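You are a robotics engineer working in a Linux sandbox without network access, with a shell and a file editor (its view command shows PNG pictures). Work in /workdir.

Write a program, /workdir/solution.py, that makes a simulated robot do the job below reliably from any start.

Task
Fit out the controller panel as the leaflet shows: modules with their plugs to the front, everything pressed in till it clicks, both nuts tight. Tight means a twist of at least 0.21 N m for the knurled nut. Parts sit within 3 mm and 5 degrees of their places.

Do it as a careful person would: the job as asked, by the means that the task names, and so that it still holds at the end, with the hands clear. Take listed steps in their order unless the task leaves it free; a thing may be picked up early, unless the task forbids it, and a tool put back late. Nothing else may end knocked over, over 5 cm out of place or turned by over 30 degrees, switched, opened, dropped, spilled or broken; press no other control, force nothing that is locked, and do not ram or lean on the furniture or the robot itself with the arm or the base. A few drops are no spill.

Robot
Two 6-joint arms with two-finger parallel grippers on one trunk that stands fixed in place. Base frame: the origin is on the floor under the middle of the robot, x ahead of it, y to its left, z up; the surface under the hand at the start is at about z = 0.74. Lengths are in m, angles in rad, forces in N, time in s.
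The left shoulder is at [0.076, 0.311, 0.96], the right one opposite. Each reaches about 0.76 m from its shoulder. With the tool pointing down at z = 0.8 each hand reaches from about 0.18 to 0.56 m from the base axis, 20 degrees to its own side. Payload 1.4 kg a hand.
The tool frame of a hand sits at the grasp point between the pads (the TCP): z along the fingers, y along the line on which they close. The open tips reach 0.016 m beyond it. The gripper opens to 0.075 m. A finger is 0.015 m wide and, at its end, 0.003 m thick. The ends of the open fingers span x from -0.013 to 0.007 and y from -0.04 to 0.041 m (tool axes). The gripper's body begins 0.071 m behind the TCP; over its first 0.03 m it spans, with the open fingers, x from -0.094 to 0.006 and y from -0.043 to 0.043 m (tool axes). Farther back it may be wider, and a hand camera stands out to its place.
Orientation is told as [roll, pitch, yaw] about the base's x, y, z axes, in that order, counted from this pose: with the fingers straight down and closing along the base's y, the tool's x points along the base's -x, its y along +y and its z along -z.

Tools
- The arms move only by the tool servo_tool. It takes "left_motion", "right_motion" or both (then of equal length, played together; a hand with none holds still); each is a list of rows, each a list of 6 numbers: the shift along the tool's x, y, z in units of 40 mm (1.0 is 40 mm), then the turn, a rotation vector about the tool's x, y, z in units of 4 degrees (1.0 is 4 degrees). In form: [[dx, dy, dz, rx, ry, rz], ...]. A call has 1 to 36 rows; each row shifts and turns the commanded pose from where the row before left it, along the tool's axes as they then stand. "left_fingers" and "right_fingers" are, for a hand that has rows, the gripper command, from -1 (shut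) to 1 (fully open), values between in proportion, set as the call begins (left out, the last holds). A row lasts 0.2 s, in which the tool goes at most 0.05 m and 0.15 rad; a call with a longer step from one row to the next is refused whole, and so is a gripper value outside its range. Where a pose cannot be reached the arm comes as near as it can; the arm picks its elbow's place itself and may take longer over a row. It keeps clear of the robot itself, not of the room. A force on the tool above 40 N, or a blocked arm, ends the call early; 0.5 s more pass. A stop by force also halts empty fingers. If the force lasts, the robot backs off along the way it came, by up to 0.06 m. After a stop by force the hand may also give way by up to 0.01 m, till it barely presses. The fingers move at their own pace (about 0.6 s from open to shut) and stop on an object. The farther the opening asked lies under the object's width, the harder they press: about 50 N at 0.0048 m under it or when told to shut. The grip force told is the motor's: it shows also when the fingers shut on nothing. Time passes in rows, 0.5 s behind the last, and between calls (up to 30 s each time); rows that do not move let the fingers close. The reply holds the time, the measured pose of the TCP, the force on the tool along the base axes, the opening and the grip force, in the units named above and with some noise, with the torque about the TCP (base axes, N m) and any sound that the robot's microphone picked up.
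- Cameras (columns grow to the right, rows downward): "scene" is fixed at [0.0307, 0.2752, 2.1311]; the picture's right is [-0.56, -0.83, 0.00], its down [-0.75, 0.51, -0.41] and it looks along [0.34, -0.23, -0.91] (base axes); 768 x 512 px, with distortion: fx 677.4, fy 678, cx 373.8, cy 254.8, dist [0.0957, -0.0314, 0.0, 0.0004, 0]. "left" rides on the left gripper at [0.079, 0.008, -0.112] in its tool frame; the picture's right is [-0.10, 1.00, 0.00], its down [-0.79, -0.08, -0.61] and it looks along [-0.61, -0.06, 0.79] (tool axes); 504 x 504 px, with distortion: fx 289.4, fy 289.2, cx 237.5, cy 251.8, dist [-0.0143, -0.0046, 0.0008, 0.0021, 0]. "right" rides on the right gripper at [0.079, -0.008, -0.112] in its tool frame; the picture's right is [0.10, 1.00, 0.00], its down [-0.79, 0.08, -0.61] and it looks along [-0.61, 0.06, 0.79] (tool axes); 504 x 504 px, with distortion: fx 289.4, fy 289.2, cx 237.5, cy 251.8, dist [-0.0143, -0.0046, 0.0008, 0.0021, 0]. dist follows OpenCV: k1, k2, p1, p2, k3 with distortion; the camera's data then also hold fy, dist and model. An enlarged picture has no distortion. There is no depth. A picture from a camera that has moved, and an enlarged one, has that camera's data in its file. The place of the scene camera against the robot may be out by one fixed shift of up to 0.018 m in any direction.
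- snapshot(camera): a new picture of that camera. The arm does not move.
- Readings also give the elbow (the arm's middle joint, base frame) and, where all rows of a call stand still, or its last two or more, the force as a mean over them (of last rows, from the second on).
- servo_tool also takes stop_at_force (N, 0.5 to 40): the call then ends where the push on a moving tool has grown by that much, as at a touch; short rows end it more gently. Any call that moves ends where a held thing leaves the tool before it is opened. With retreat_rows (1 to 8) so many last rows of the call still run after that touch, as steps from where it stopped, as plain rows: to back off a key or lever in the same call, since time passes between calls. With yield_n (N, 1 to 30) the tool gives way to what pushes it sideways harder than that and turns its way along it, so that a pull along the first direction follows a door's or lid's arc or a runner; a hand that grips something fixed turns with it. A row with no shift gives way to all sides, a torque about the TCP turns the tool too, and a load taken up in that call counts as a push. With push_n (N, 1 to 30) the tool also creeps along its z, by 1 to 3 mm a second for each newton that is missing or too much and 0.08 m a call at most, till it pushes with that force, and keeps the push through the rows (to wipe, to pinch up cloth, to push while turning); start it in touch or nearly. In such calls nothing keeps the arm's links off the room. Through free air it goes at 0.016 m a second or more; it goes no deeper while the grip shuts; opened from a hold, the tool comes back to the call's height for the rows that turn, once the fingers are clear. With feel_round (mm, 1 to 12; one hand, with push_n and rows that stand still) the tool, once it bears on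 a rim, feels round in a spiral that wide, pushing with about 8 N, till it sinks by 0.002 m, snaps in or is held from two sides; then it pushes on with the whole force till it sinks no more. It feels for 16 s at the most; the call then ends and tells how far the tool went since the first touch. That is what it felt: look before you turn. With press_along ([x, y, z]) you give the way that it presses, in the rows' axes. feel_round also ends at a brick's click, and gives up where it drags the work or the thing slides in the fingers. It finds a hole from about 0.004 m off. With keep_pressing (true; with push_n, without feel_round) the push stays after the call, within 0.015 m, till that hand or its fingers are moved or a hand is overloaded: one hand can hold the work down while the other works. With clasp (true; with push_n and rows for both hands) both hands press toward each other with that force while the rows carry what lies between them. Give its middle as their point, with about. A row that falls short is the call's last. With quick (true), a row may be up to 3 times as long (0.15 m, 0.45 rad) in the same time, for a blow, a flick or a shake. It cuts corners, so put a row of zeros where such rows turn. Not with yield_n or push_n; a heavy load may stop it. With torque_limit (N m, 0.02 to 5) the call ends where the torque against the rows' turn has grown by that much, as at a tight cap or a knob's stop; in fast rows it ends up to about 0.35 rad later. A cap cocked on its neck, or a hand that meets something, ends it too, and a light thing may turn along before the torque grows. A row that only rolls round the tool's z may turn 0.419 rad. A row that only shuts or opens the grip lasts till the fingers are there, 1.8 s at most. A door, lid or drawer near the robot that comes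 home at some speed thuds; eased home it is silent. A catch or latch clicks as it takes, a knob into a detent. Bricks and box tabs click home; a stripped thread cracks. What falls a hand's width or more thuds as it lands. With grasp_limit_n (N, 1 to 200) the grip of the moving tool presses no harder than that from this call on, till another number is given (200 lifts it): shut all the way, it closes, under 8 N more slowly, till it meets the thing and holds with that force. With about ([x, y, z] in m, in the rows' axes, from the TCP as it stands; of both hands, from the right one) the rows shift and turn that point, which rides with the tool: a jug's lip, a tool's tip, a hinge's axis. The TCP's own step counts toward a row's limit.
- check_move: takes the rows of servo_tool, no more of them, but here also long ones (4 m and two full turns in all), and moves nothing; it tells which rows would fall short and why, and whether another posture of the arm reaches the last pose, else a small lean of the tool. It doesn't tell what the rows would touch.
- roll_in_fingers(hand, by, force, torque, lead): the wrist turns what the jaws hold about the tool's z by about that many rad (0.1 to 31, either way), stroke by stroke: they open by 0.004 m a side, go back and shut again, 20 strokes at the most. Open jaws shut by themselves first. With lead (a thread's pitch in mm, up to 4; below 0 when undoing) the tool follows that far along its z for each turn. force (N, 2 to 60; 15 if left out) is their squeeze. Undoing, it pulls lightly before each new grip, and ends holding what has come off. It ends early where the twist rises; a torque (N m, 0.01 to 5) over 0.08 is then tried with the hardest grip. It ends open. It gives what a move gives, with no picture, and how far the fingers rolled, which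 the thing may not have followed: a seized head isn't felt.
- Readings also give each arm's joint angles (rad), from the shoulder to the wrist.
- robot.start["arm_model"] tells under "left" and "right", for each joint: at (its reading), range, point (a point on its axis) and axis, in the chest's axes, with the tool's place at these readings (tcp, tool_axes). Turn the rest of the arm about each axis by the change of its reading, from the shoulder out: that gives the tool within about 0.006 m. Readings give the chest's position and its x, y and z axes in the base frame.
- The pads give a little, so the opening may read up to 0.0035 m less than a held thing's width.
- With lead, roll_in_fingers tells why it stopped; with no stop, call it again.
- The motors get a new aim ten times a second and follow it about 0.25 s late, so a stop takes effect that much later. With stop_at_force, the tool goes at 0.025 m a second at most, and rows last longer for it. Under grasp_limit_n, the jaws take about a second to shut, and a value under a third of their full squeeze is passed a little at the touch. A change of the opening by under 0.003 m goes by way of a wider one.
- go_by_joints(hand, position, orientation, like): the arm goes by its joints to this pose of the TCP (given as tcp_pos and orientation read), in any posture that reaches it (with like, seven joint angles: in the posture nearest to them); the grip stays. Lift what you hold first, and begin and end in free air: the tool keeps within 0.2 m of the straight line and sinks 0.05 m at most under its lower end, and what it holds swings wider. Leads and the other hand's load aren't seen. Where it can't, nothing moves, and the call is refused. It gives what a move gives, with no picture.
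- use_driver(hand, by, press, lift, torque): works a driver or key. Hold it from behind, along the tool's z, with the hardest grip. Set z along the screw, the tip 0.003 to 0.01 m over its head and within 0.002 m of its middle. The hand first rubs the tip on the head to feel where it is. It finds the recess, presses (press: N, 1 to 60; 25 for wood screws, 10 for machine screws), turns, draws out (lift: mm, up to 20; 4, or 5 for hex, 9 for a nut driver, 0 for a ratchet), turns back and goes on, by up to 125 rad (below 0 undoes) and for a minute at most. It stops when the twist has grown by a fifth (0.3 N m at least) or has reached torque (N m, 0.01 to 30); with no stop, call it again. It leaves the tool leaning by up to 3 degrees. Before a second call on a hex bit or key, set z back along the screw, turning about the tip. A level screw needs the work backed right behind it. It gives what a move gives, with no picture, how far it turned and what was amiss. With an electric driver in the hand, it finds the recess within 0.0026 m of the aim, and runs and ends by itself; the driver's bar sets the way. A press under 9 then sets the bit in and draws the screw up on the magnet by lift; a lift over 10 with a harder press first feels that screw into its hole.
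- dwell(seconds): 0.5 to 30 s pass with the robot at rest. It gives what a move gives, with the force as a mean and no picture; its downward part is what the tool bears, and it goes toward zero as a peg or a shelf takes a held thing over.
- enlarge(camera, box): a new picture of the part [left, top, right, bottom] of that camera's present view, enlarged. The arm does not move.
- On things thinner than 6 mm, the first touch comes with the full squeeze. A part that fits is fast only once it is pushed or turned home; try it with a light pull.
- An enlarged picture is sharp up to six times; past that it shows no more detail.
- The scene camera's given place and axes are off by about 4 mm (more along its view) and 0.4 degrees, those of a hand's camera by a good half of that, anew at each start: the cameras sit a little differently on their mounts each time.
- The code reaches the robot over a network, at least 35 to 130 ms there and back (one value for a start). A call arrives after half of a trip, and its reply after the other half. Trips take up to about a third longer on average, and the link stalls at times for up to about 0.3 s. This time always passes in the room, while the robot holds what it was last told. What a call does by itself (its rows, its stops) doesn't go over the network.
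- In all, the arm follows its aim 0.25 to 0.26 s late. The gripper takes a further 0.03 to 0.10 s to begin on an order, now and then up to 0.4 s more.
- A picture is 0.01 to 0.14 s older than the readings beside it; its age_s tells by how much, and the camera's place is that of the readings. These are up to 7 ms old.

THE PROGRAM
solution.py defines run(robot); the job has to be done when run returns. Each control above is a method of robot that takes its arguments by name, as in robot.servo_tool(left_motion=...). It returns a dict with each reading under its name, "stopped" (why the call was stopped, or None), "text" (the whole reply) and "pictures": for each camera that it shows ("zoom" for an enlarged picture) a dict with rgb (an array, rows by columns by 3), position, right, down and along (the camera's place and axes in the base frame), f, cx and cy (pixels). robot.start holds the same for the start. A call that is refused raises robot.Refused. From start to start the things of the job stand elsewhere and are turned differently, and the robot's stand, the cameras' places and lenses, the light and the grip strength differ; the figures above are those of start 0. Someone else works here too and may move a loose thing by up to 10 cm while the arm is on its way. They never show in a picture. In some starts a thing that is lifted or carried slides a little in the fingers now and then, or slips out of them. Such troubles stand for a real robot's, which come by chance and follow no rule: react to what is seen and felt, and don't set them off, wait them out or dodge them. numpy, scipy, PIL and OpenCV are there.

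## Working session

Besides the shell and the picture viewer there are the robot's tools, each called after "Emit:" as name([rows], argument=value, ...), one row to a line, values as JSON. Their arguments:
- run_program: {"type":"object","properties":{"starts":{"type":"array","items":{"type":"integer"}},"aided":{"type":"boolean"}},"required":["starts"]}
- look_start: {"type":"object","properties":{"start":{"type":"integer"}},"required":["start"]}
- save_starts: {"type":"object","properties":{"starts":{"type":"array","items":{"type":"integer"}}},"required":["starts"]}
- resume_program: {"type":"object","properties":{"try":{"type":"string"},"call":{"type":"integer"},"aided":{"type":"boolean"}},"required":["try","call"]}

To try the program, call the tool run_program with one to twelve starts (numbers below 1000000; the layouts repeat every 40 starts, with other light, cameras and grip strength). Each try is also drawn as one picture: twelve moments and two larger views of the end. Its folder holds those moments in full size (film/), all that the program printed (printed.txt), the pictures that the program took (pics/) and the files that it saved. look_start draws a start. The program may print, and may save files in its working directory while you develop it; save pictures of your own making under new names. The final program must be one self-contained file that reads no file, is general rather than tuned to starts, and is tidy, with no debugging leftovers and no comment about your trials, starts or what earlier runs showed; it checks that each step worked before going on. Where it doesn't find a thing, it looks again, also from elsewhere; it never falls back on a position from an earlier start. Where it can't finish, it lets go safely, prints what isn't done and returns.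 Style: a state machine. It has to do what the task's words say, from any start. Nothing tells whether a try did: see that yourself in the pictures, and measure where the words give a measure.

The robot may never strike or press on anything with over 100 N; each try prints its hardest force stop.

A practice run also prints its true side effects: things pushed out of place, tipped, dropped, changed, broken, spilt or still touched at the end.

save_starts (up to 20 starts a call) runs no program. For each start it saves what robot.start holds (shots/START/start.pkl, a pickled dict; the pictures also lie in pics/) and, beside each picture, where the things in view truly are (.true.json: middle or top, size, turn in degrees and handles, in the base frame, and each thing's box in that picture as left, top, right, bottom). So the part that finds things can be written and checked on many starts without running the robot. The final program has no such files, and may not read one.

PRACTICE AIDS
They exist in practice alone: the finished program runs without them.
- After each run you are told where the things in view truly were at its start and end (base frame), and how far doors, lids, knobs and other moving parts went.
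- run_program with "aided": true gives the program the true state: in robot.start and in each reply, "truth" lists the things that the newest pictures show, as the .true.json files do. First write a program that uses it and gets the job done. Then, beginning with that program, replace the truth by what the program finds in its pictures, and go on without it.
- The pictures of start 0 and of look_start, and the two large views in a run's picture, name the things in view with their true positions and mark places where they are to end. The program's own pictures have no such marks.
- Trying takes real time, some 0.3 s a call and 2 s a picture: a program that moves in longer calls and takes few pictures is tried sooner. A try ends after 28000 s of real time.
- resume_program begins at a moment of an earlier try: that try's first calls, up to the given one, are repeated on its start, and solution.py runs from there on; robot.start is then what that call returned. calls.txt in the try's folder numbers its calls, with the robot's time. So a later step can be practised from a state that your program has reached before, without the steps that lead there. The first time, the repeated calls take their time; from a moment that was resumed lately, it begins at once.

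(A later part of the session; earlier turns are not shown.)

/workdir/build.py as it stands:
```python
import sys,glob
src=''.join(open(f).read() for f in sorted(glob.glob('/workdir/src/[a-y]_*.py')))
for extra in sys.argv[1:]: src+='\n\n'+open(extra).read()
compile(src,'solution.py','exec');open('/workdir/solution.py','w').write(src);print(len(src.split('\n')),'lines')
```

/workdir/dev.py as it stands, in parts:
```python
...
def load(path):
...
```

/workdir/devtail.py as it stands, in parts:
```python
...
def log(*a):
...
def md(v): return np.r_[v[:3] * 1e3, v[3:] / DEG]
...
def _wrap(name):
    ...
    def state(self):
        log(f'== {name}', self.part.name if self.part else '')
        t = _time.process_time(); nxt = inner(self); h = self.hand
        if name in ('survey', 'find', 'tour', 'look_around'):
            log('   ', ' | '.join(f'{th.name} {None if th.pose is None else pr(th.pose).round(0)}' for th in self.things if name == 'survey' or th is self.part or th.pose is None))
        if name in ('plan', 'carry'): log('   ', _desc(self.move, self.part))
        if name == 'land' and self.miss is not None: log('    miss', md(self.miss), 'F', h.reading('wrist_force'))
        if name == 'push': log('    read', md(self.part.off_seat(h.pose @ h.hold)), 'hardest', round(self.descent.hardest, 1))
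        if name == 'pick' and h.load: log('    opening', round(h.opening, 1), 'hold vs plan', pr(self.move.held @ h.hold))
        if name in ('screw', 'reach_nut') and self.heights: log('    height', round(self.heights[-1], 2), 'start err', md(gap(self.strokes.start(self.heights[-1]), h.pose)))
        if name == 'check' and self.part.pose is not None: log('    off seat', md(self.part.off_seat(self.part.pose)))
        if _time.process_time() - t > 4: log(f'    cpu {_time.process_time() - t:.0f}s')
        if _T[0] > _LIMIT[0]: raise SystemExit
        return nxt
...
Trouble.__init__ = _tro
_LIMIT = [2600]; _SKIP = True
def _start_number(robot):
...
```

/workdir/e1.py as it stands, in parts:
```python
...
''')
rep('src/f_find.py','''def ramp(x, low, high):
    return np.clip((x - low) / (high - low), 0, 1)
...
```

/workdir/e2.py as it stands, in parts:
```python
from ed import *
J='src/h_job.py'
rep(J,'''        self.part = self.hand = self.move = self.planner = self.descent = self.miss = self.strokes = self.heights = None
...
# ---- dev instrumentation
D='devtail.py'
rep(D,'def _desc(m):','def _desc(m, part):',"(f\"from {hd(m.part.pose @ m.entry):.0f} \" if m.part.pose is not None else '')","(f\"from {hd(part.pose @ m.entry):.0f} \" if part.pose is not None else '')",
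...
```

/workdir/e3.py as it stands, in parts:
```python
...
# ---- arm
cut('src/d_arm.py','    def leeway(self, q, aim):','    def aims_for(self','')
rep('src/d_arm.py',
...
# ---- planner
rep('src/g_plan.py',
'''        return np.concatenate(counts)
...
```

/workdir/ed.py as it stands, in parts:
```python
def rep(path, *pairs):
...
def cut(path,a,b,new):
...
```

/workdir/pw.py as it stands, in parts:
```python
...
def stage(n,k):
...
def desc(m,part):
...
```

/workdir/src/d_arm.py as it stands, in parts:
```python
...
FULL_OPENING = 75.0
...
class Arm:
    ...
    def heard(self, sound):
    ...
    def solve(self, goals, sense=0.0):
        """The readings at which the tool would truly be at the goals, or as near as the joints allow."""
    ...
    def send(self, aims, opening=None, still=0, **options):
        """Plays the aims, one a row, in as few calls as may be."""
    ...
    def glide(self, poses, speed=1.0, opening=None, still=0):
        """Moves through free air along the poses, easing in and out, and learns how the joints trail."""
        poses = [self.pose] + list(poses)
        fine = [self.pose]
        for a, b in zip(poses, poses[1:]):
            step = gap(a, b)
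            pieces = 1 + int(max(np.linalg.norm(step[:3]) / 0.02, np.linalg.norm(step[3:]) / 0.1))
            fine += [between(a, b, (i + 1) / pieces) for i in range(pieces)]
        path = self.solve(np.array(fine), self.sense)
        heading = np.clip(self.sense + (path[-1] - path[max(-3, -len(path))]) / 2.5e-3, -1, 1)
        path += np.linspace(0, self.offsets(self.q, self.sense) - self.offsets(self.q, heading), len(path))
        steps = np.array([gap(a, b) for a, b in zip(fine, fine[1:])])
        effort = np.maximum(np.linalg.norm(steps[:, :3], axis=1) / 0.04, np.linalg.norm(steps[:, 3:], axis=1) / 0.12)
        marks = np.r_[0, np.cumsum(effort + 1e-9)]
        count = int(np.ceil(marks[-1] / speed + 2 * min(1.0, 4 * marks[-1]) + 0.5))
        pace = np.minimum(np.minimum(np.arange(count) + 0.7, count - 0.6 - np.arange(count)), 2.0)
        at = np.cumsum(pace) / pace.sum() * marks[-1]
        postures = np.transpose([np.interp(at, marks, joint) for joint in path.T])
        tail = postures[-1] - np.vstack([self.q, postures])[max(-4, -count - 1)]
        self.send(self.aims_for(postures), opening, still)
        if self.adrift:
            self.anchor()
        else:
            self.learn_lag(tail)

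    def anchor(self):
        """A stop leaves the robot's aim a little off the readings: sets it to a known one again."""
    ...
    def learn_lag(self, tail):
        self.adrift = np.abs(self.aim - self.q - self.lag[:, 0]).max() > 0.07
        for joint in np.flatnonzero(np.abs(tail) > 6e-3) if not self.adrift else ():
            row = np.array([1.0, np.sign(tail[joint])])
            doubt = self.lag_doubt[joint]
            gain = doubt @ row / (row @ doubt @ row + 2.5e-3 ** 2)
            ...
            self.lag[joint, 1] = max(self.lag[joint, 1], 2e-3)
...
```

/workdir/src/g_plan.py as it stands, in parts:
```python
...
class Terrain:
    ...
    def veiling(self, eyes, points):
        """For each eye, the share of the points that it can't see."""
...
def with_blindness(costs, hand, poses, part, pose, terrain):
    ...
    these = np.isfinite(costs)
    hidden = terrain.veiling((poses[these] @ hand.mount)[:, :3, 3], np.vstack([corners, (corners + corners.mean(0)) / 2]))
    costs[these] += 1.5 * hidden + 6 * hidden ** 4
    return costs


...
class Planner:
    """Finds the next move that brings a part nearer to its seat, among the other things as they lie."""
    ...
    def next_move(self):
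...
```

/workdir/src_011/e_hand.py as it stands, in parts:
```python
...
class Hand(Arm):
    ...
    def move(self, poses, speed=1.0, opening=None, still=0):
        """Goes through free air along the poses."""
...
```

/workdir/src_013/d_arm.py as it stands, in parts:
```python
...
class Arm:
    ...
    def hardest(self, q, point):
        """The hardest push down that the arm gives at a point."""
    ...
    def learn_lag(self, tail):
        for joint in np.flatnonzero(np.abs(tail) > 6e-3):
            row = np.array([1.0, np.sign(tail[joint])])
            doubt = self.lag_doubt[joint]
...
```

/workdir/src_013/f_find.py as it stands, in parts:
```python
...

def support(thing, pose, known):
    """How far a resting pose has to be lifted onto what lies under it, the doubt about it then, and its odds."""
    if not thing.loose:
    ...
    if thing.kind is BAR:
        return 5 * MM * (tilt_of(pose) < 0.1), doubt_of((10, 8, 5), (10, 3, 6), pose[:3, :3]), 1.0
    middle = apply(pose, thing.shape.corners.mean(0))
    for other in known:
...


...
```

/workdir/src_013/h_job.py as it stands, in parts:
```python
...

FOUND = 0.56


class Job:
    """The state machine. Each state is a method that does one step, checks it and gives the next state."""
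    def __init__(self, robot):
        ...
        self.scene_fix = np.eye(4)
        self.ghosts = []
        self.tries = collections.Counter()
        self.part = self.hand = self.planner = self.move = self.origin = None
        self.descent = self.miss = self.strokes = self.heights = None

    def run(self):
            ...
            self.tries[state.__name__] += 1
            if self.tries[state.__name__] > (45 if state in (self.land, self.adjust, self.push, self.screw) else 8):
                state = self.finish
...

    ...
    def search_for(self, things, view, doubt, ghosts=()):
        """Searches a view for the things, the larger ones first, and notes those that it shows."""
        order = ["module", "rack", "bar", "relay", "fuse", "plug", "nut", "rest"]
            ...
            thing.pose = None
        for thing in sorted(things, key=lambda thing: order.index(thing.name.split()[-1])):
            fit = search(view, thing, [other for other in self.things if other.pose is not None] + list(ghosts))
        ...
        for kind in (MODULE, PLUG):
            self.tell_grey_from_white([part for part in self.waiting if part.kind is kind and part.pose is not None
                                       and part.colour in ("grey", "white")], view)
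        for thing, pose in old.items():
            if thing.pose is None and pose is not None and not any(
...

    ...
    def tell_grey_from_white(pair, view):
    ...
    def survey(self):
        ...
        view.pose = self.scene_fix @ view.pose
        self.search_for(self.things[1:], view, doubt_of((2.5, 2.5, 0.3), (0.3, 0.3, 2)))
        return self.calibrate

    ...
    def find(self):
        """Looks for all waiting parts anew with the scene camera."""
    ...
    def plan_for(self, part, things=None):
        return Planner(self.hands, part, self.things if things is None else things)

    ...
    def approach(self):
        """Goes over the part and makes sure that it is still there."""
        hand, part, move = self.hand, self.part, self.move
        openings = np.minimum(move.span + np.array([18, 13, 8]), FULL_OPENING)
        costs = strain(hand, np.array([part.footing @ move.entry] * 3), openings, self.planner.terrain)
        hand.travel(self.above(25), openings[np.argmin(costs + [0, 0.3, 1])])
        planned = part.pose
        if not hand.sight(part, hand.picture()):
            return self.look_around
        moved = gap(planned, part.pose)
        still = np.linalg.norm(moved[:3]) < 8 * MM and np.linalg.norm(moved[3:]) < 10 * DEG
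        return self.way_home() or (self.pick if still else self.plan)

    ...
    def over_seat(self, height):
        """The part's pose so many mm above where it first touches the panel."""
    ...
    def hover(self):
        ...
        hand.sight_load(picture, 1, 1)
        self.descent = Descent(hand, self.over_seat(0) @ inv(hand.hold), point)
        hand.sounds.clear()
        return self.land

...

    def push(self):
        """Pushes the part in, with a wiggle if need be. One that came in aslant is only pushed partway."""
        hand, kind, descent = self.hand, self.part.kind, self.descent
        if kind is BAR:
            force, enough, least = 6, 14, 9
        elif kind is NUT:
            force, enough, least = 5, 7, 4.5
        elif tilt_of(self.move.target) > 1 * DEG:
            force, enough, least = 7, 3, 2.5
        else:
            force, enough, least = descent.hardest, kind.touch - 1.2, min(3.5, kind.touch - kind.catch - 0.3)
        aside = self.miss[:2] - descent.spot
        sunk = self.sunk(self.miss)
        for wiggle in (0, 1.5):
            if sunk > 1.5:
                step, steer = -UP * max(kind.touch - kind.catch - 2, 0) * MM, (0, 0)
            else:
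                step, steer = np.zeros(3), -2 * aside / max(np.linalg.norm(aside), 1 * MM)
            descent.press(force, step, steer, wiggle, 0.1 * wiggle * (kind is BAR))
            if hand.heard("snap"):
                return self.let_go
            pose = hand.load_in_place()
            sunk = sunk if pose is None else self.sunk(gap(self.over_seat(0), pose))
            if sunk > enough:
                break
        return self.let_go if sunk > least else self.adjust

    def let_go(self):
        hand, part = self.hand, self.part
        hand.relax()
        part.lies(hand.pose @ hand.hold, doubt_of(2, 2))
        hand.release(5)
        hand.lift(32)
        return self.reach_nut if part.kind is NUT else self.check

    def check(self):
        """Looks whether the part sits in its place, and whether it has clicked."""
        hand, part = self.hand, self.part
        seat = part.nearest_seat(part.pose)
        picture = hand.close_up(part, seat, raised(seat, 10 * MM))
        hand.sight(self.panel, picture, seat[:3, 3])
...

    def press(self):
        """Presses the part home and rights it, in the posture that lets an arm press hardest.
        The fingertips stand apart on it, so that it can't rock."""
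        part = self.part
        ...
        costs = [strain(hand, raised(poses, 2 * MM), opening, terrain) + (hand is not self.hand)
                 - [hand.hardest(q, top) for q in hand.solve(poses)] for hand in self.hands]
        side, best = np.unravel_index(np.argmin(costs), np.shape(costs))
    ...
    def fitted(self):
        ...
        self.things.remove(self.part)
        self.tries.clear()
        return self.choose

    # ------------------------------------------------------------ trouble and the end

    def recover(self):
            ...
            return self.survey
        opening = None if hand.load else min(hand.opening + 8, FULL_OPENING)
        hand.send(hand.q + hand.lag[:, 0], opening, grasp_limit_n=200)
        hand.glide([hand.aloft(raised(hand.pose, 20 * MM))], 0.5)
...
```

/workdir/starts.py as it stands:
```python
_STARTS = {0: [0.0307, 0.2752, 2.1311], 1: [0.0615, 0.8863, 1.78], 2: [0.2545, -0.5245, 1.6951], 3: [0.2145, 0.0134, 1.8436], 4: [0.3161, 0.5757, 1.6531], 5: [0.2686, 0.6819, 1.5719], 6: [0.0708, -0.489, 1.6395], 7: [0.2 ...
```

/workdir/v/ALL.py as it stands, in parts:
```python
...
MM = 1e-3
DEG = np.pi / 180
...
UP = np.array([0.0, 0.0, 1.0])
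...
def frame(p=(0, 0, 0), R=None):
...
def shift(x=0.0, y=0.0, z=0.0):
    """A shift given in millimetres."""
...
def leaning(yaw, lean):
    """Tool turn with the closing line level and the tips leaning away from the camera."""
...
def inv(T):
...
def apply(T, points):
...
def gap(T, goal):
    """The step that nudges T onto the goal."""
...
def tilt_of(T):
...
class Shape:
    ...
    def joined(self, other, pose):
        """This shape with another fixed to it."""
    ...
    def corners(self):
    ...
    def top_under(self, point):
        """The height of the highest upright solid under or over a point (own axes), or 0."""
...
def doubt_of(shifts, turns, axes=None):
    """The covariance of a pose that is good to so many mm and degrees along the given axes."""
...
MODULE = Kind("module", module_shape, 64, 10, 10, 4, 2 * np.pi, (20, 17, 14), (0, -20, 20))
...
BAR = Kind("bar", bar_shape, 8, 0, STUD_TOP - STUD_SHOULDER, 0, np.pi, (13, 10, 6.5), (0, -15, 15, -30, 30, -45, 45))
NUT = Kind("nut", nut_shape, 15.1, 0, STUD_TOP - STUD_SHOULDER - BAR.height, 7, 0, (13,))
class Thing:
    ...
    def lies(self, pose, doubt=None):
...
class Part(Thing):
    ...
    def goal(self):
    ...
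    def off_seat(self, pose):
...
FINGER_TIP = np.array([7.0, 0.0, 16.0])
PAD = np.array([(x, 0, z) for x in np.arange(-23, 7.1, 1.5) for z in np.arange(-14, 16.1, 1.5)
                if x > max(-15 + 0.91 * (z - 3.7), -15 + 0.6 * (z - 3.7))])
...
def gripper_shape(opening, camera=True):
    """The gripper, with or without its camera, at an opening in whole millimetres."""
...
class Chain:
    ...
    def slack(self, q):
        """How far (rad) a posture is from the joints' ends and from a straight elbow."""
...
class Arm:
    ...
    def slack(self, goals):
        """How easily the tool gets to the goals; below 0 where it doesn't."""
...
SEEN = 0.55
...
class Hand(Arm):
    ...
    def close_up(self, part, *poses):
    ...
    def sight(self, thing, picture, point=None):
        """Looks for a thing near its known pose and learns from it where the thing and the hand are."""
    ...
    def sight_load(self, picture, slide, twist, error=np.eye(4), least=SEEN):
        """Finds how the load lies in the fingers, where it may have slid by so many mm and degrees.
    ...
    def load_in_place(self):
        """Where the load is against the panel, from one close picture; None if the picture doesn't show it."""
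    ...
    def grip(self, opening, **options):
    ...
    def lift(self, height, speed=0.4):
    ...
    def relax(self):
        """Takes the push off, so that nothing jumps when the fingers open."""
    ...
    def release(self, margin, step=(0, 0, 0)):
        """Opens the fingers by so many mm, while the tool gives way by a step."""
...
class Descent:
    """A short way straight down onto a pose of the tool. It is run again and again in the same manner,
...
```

```bash
cd /workdir; cat > e4.py <<'EOF'
from ed import *
rep('src/d_arm.py',
'''        self.adrift = np.abs(self.aim - self.q - self.lag[:, 0]).max() > 0.07
        for joint in np.flatnonzero(np.abs(tail) > 6e-3) if not self.adrift else ():
''','''        for joint in np.flatnonzero(np.abs(tail) > 6e-3):
''',
'''        if self.adrift:
            self.anchor()
''','''        if self.adrift or np.abs(self.aim - self.q - self.lag[:, 0]).max() > 0.07:
            self.anchor()
''')
rep('src/g_plan.py','''    hidden = terrain.veiling((poses[these] @ hand.mount)[:, :3, 3], np.vstack([corners, (corners + corners.mean(0)) / 2]))
''','''    eyes = (poses[these] @ hand.mount)[:, :3, 3]
    hidden = terrain.veiling(eyes, np.vstack([corners, (corners + corners.mean(0)) / 2]))
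''')
rep('src/f_find.py',
'''        return 5 * MM * (tilt_of(pose) < 0.1), doubt_of((10, 8, 5), (10, 3, 6), pose[:3, :3]), 1.0
''','''        return bar_support(pose, [other for other in known if other.name == "rest"])
''',
'''def support(thing, pose, known):''','''def bar_support(pose, rests):
    """The bar lies level on both blocks of its rest or on the table; else it may lean any way."""
    level = tilt_of(pose) < 0.1
    line = apply(pose, np.outer(np.linspace(-88, 88, 60), (MM, 0, 0)))
    for rest in rests if level else ():
        line = apply(inv(rest.pose), line)
        borne = np.array([rest.shape.top_under(point) > 5 * MM for point in line])
        if borne[:28].any() and borne[32:].any():
            return 10 * MM, doubt_of((10, 8, 1), (6, 1, 6), pose[:3, :3]), 1.0
        if (np.abs(line[:, :2]) > (35 * MM, 60 * MM)).any(1).all():
            return 0.0, doubt_of((10, 8, 0.5), (1, 0.5, 6), pose[:3, :3]), 1.0
    return 5 * MM * level, doubt_of((10, 8, 5), (10, 3, 6), pose[:3, :3]), 1.0


def support(thing, pose, known):''')
rep('src/h_job.py',
'''        self.ghosts = []
''','''        self.ghosts = []
        self.failures = []
''',
'''(45 if state in (self.land, self.adjust, self.push, self.screw) else 8)''','''(80 if state in (self.land, self.adjust, self.push, self.screw) else 12)''',
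'''        """Searches a view for the things, the larger ones first, and notes those that it shows."""''',
'''        """Searches a view for the things, the larger and the brighter ones first, and notes those that it shows."""''',
'''        for thing in sorted(things, key=lambda thing: order.index(thing.name.split()[-1])):''',
'''        for thing in sorted(things, key=lambda thing: (order.index(thing.name.split()[-1]), "white" not in thing.name)):''',
'''            self.tell_grey_from_white([part for part in self.waiting if part.kind is kind and part.pose is not None
                                       and part.colour in ("grey", "white")], view)
''','''            self.tell_grey_from_white([part for part in self.waiting if part in things and part.pose is not None
                                       and part.kind is kind and part.colour in ("grey", "white")], view)
''',
'''        self.search_for(self.things[1:], view, doubt_of((2.5, 2.5, 0.3), (0.3, 0.3, 2)))
''','''        for things in (self.things[1:], [part for part in self.waiting if part.kind is BAR]):
            self.search_for(things, view, doubt_of((2.5, 2.5, 0.3), (0.3, 0.3, 2)))
''',
'''        return Planner(self.hands, part, self.things if things is None else things)''',
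'''        return Planner(self.hands, part, self.things if things is None else things, self.failures)''',
'''        if not hand.sight(part, hand.picture()):
            return self.look_around
''','''        if not hand.sight(part, hand.picture()):
            self.failures.append(move)
            return self.look_around
''',
'''        hand, part, move = self.hand, self.part, self.move
        for height in (6, 3):
''','''        hand, part, move = self.hand, self.part, self.move
        self.failures.append(move)
        hand.sounds.clear()
        for height in (6, 3):
''',
'''        self.descent = Descent(hand, self.over_seat(0) @ inv(hand.hold), point)
        hand.sounds.clear()
''','''        self.descent = Descent(hand, self.over_seat(0) @ inv(hand.hold), point)
''',
'''        self.tries.clear()
        return self.choose
''','''        self.tries.clear()
        self.failures.clear()
        return self.choose
''',
'''        opening = None if hand.load else min(hand.opening + 8, FULL_OPENING)
''','''        if hand.load and hand.heard("snap"):
            return self.let_go
        opening = None if hand.load else min(hand.opening + 8, FULL_OPENING)
''')
cut('src/h_job.py','''    def push(self):''','''    def check(self):''','''    def push(self):
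        """Pushes the part in, harder and with a wiggle if need be. One that came in aslant only goes partway."""
        hand, kind, descent = self.hand, self.part.kind, self.descent
        aslant = tilt_of(self.move.target) > 1 * DEG
        if kind is BAR:
            forces, depth, enough, least = (6, 7), kind.touch, 14, 9
        elif kind is NUT:
            forces, depth, enough, least = (5, 5), kind.touch - kind.catch, 7, 4.5
        elif aslant:
            forces, depth, enough, least = (7, 8), kind.touch - kind.catch, 3, 2.5
        else:
            forces, depth, enough, least = CLICK_FORCES, kind.touch, np.inf, min(3.5, kind.touch - kind.catch - 0.3)
        aside = self.miss[:2] - descent.spot
        sunk = self.sunk(self.miss)
        for i, force in enumerate(forces):
            if sunk > 1.5:
                step, steer = -UP * (depth - 2) * MM, (0, 0)
            else:
                step, steer = np.zeros(3), -2 * aside / max(np.linalg.norm(aside), 1 * MM)
            descent.press(force, step, steer, 1.5 * (i > 0), 0.15 * (i > 0 and kind is BAR))
            if hand.heard("snap"):
                return self.let_go
            pose = hand.load_in_place()
            sunk = sunk if pose is None else self.sunk(gap(self.over_seat(0), pose))
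            if sunk > enough or i > 0 and sunk < least:
                break
        if sunk < least:
            return self.adjust
        return self.regrip if aslant else self.let_go

    def regrip(self):
        """Takes the module that stands aslant in its bay by its very top, where the fingers clear its neighbour."""
        hand, part = self.hand, self.part
        hand.relax()
        part.lies(hand.pose @ hand.hold, doubt_of(2, 2))
        hand.release(5)
        for look in range(4):
            excess = (part.kind.height - TOP_GRIP) * MM - apply(inv(part.pose) @ hand.pose, PAD * MM)[:, 2].min()
            if look and abs(excess) < 1.2 * MM:
                break
            hand.glide([frame(part.pose[:3, 2] * excess) @ hand.pose], 0.2)
            picture = hand.close_up(part, part.pose)
            fit = hand.find(part, picture, part.pose, doubt_of(2, 2), hand.pose[:3, 3])
            part.pose = fit.pose if fit.score > SEEN else part.pose
        hand.send(hand.aim, 0, still=2)
        if abs(hand.opening - self.move.width + 1) > 3:
            hand.grip(self.move.width + 5)
            hand.lift(25)
            return self.check
        hand.load, hand.hold = part, inv(hand.pose) @ part.pose
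        picture = hand.close_up(part, part.pose, part.goal)
        hand.sight(self.panel, picture, part.goal[:3, 3])
        hand.sight_load(picture, 2, 2)
        self.move.target = part.goal
        self.miss = gap(self.over_seat(0), hand.pose @ hand.hold)
        self.descent = Descent(hand, self.over_seat(0) @ inv(hand.hold), self.over_seat(0)[:3, 3])
        return self.push

    def let_go(self):
        """Opens the fingers and lifts them off; beside a module's neighbour, no wider than need be."""
        hand, part = self.hand, self.part
        hand.relax()
        part.lies(hand.pose @ hand.hold, doubt_of(2, 2))
        if part.kind is MODULE:
            hand.release(3.5, -part.goal[:3, 1] * MM)
        else:
            hand.release(5)
        hand.lift(32)
        return self.reach_nut if part.kind is NUT else self.check

''')
rep('src/h_job.py','FOUND = 0.56\n','FOUND = 0.56\nCLICK_FORCES = (16, 20, 24)\nTOP_GRIP = 6.5\n',
'''        """Presses the part home and rights it, in the posture that lets an arm press hardest.
        The fingertips stand apart on it, so that it can't rock."""''',
'''        """Presses a part home that stands in its place. The fingertips stand apart on it, so that it can't rock."""''',
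'''                 - [hand.hardest(q, top) for q in hand.solve(poses)] for hand in self.hands]''',
'''                 + 3 * poses[:, 2, 2] + np.abs(poses[:, 0, 1]) for hand in self.hands]''',
'''        for wiggle in (0, 1.5):
            if not hand.heard("snap"):
                descent.press(8 if part.kind is BAR else descent.hardest + 1, righting, wiggle=wiggle)
''','''        for i, force in enumerate((8, 8) if part.kind is BAR else CLICK_FORCES[:2]):
            if not hand.heard("snap"):
                descent.press(force, 0.6 * righting, wiggle=1.5 * i)
''')
rep('devtail.py',
'''        if name == 'push': log('    read', md(self.part.off_seat(h.pose @ h.hold)), 'hardest', round(self.descent.hardest, 1))
''','''        if name == 'push': log('    read', md(self.part.off_seat(h.pose @ h.hold)))
        if name == 'push' and h.heard('snap'): h.load_in_place()
        if name == 'regrip' and h.load: log('    regripped', round(h.opening, 1), 'depth', round(64 - apply(inv(h.hold), PAD * MM)[:, 2].min() * 1e3, 1), 'miss', md(self.miss))
''')
EOF
python e4.py; python build.py starts.py plan.py devtail.py; grep -n "hardest\|leeway" src/*.py devtail.py | grep -v f_find; cat > t10.py <<'EOF'
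from pw import *
for n in eval(sys.argv[1]):
    H,panel,parts,things=stage(n,0); out=[]; t=time.time()
    for i,p in enumerate(parts):
        if p.pose is not None and i in eval(sys.argv[2]):
            o=f'{i}:'
            for k in range(3):
                m=Planner(H,p,things,[]).next_move(); o+=' '+desc(m,p)
                if m is None or 'dz' in desc(m,p): break
                p.pose=m.target
            out.append(o)
        panel.shape=panel.shape.joined(p.shape,p.seat); things.remove(p)
    print(n,' | '.join(out),f'{time.time()-t:.0f}s',flush=True)
EOF
python t10.py "[0,7,14]" "range(20)"
```

```text
2391 lines
0 0: l35@17>-0 a0,0 d20 dz0 c0.4 | 1: l55@0>-0 a6,0 d17 sk20 dz6 c7.4 | 2: l50@-7>-0 a5,0 d20 dz6 c3.5 | 3: l50@15>-0 a5,0 d20 dz6 c4.2 | 4: l60@-13>-0 a8,0 d17 dz6 c4.3 | 5: l35@-0>-0 a-1,0 d14 dz0 c0.8 | 6: l40@-0>-0 a-0,0 d14 dz0 c0.9 | 7: l40@-0>-0 a-0,0 d14 dz0 c1.0 | 8: l45@-0>-0 a1,0 d14 dz0 c1.0 | 9: l50@-0>-0 a2,0 d14 dz0 c1.2 | 10: l35@-67>-90 a-0,-0 d20 dz0 c0.9 | 11: l25@-108>-90 a0,3 d20 dz0 c1.0 | 12: r50@68>90 a0,5 d20 dz0 c1.6 | 13: r40@96>90 a0,2 d20 dz0 c1.2 | 14: r20@-0>-0 a-4,0 d17 dz0 c0.0 | 15: r20@-0>-0 a-4,0 d17 dz0 c0.2 | 16: r20@-0>-0 a-4,0 d17 dz0 c0.2 | 17: r50@-43>90 a3,0 d13 sk45 dz8 c5.5 | 18: r40@15>-45 a0,0 d13 ST(0.36,-0.12) c4.9 l20@-60>-0 a-4,-0 d13 dz7 c0.3 | 19: r30@-0>-0 a-2,-0 d13 dz7 c0.6 4s
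7 0: l35@27>-0 a0,0 d20 dz0 c0.4 | 1: l60@6>-0 a8,0 d17 dz6 c4.8 | 2: l50@7>-0 a5,0 d20 dz6 c3.5 | 3: l60@-23>-0 a8,0 d17 dz6 c5.8 | 4: l60@-37>-0 a8,0 d17 dz6 c4.3 | 5: l35@-0>-0 a-1,0 d14 dz0 c0.8 | 6: l40@-0>-0 a-0,0 d14 dz0 c0.9 | 7: l40@-0>-0 a-0,0 d14 dz0 c1.0 | 8: l45@-0>-0 a1,0 d14 dz0 c1.0 | 9: l50@-0>-0 a2,0 d14 dz0 c1.2 | 10: l35@-14>-0 a0,0 d20 dz0 c0.6 | 11: r55@63>90 a0,7 d20 dz0 c2.6 | 12: r50@80>90 a0,5 d20 dz0 c1.6 | 13: r45@69>90 a0,3 d20 dz0 c1.0 | 14: r20@-0>-0 a-4,0 d17 dz0 c0.0 | 15: r20@-0>-0 a-4,0 d17 dz0 c0.2 | 16: r20@-0>-0 a-4,0 d17 dz0 c0.2 | 17: r50@-43>90 a3,0 d13 sk45 dz8 c5.7 | 18: r40@15>-45 a0,0 d13 ST(0.36,-0.12) c4.9 l20@-60>-0 a-4,-0 d13 dz7 c0.3 | 19: r55@-0>60 a4,-0 d13 ST(0.36,-0.24) c6.3 r30@60>-0 a-2,-0 d13 dz7 c0.6 3s
14 0: l35@-13>-0 a0,0 d20 dz0 c0.4 | 1: l60@-0>-0 a-9,0 d17 sk20 dz6 c8.2 | 2: l50@30>-0 a5,0 d20 dz6 c3.5 | 3: l55@5>-0 a6,0 d17 dz6 c6.5 | 4: l60@17>-0 a8,0 d17 dz6 c4.5 | 5: l35@-0>-0 a-1,0 d14 dz0 c0.8 | 6: l40@-0>-0 a-0,0 d14 dz0 c0.9 | 7: l40@-0>-0 a-0,0 d14 dz0 c1.0 | 8: l45@-0>-0 a1,0 d14 dz0 c1.0 | 9: l50@-0>-0 a2,0 d14 dz0 c1.2 | 10: l20@-98>-90 a0,4 d20 dz0 c0.3 | 11: r55@54>90 a0,7 d20 dz0 c2.2 | 12: r50@-85>90 a-0,-5 d20 dz0 c1.6 | 13: r45@66>90 a0,3 d20 dz0 c1.0 | 14: r20@-0>-0 a-4,0 d17 dz0 c0.0 | 15: r20@-0>-0 a-4,0 d17 dz0 c0.2 | 16: r20@-0>-0 a-4,0 d17 dz0 c0.2 | 17: r50@41>90 a-3,0 d13 sk45 dz8 c5.6 | 18: r55@-0>-30 a4,-0 d13 ST(0.36,-0.12) c5.2 l20@-30>-0 a-4,-0 d13 dz7 c0.3 | 19: r30@-0>-0 a-2,-0 d13 dz7 c0.6 3s
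```

```bash
cd /workdir; python - <<'EOF'
import json,glob
for n in range(20):
    T=json.load(open(f'shots/{n}/pics/000_scene.true.json'))['things']
    b=[t for t in T if 'bar' in t['name']]
    print(n,[(round(x,3)) for x in b[0]['centre']] if b else None,b and round(b[0]['yaw']),'far',max(round(t['centre'][0],2) for t in T if 'centre' in t and 'bar' not in t['name'] and ('relay' in t['name'] or 'module' in t['name'])), end=' | ')
print([ (t['name'],t.get('centre'),t.get('size')) for t in T])
EOF
cat > t9.py <<'EOF'
from pw import *
H,panel,parts,things=stage(4,0); h=H[1]
for lean in range(50,91,5):
    tool=leaning(0,lean*DEG); xs=np.arange(.7,.86,.002)
    P=np.array([frame((x,-.31,.745))@shift(*-apply(tool,FINGER_TIP))@tool for x in xs])
    s=h.slack(P); low=apply(P[0],gripper_shape(0).corners)[:,2].min()
    print(lean,xs[s>.05].max(initial=0).round(3),xs[s>.0].max(initial=0).round(3),low.round(3))
EOF
python t9.py
```

```text
0 [0.667, -0.255, 0.754] -88 far 0.75 | 1 [0.671, -0.246, 0.751] -128 far 0.67 | 2 [0.669, -0.234, 0.754] -87 far 0.74 | 3 [0.678, -0.272, 0.754] -79 far 0.76 | 4 [0.773, -0.217, 0.744] -97 far 0.67 | 5 [0.667, -0.255, 0.754] -87 far 0.66 | 6 [0.643, -0.232, 0.754] -91 far 0.69 | 7 [0.673, -0.257, 0.754] -88 far 0.76 | 8 [0.676, -0.254, 0.754] -97 far 0.72 | 9 [0.663, -0.273, 0.754] -94 far 0.78 | 10 [0.697, -0.254, 0.749] -83 far 0.69 | 11 [0.647, -0.233, 0.754] -91 far 0.68 | 12 [0.67, -0.152, 0.751] -111 far 0.73 | 13 [0.667, -0.271, 0.754] -87 far 0.69 | 14 [0.667, -0.253, 0.754] -94 far 0.78 | 15 [0.66, -0.249, 0.754] -90 far 0.66 | 16 [0.664, -0.238, 0.754] -85 far 0.76 | 17 [0.692, -0.277, 0.749] -101 far 0.67 | 18 [0.712, -0.25, 0.744] -99 far 0.67 | 19 [0.708, -0.222, 0.744] -94 far 0.69 | [('hold-down bar', [0.708, -0.222, 0.744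], [0.182, 0.022, 0.008]), ('power module', [0.551, 0.241, 0.772], [0.028, 0.056, 0.064]), ('processor module', [0.653, 0.38, 0.772], [0.028, 0.056, 0.064]), ('safety module', [0.694, 0.311, 0.772], [0.028, 0.056, 0.064]), ('input module', [0.657, 0.248, 0.772], [0.028, 0.056, 0.064]), ('output module', [0.592, 0.32, 0.772], [0.028, 0.056, 0.064]), ('terminal plug', [0.48, 0.363, 0.754], [0.018, 0.024, 0.022]), ('terminal plug', [0.48, 0.287, 0.754], [0.018, 0.024, 0.022]), ('terminal plug', [0.48, 0.401, 0.754], [0.018, 0.024, 0.022]), ('terminal plug', [0.48, 0.325, 0.754], [0.018, 0.024, 0.022]), ('terminal plug', [0.48, 0.249, 0.754], [0.018, 0.024, 0.022]), ('plug-in relay', [0.353, -0.053, 0.76], [0.022, 0.028, 0.04]), ('plug-in relay', [0.465, -0.209, 0.76], [0.022, 0.028, 0.04]), ('plug-in relay', [0.408, -0.284, 0.76], [0.022, 0.028, 0.04]), ('plug-in relay', [0.396, -0.332, 0.76], [0.022, 0.028, 0.04]), ('blade fuse', [0.565, -0.225, 0.759], [0.009, 0.029, 0.032])]
50 0.754 0.756 0.745
55 0.77 0.772 0.744
60 0.784 0.788 0.729
65 0.796 0.8 0.715
70 0.806 0.81 0.7
75 0.814 0.818 0.686
80 0.818 0.822 0.672
85 0.82 0.824 0.659
90 0.818 0.822 0.646
```

View /workdir/shots/4/pics/000_scene.png

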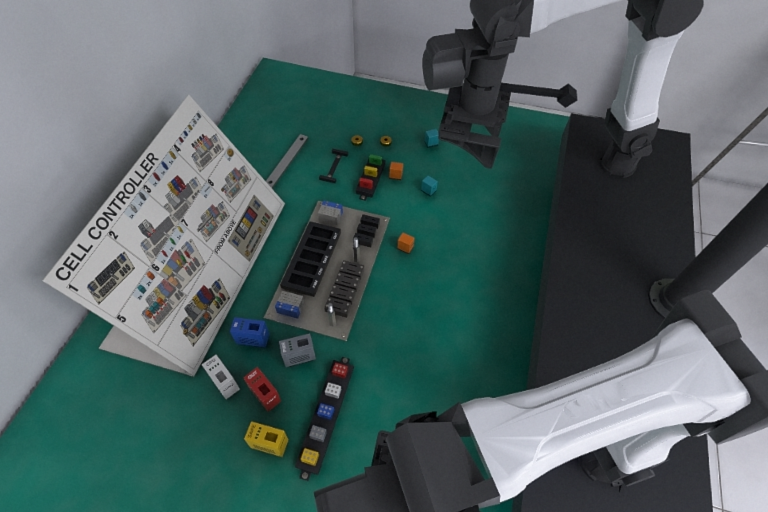

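```bash
cd /workdir; cat > plan.py <<'EOF'
_M = list(range(10)); _R = list(range(10, 17)); _B = [17, 18, 19]
_PLAN = {n: _M for n in (0, 2, 3, 8, 9, 11, 13, 14)}
_PLAN.update({n: _R + [17] for n in (5, 7, 10, 12)})
EOF
sed -i 's/_LIMIT = \[2600\]/_LIMIT = [800]/' devtail.py; python build.py starts.py plan.py devtail.py; sed -i 's/^def pp(s,\*a,\*\*k):.*/def pp(s,*a,**k): _p(s,*a,**k);(s.hand.sounds.append("snap") if a[0]>10 else 0);s.hand.send(s.path[-1]+(s.path[-1]-s.path[-2])*(1 if a[0]>10 or J[0].part.kind.name=="module" else 4))/' fake.py; timeout 500 python fake.py; grep -c regrip /tmp/fake/log.txt; grep "regripped" /tmp/fake/log.txt | head -3
```

```text
2392 lines
The panel is fitted out.
[306 333s] == fitted red plug
[306 333s] == choose red plug
[306 333s] == finish red plug

8
[80 85s]     regripped 29.0 depth 5.6 miss [ 0.  -1.4 -4.4  4.4 -0.2  0. ]
[117 123s]     regripped 29.0 depth 7.4 miss [-0.2 -1.4 -4.3  4.5 -0.2  0. ]
[154 160s]     regripped 29.0 depth 7.3 miss [-0.3 -1.5 -4.3  5.9 -0.2  0. ]
```

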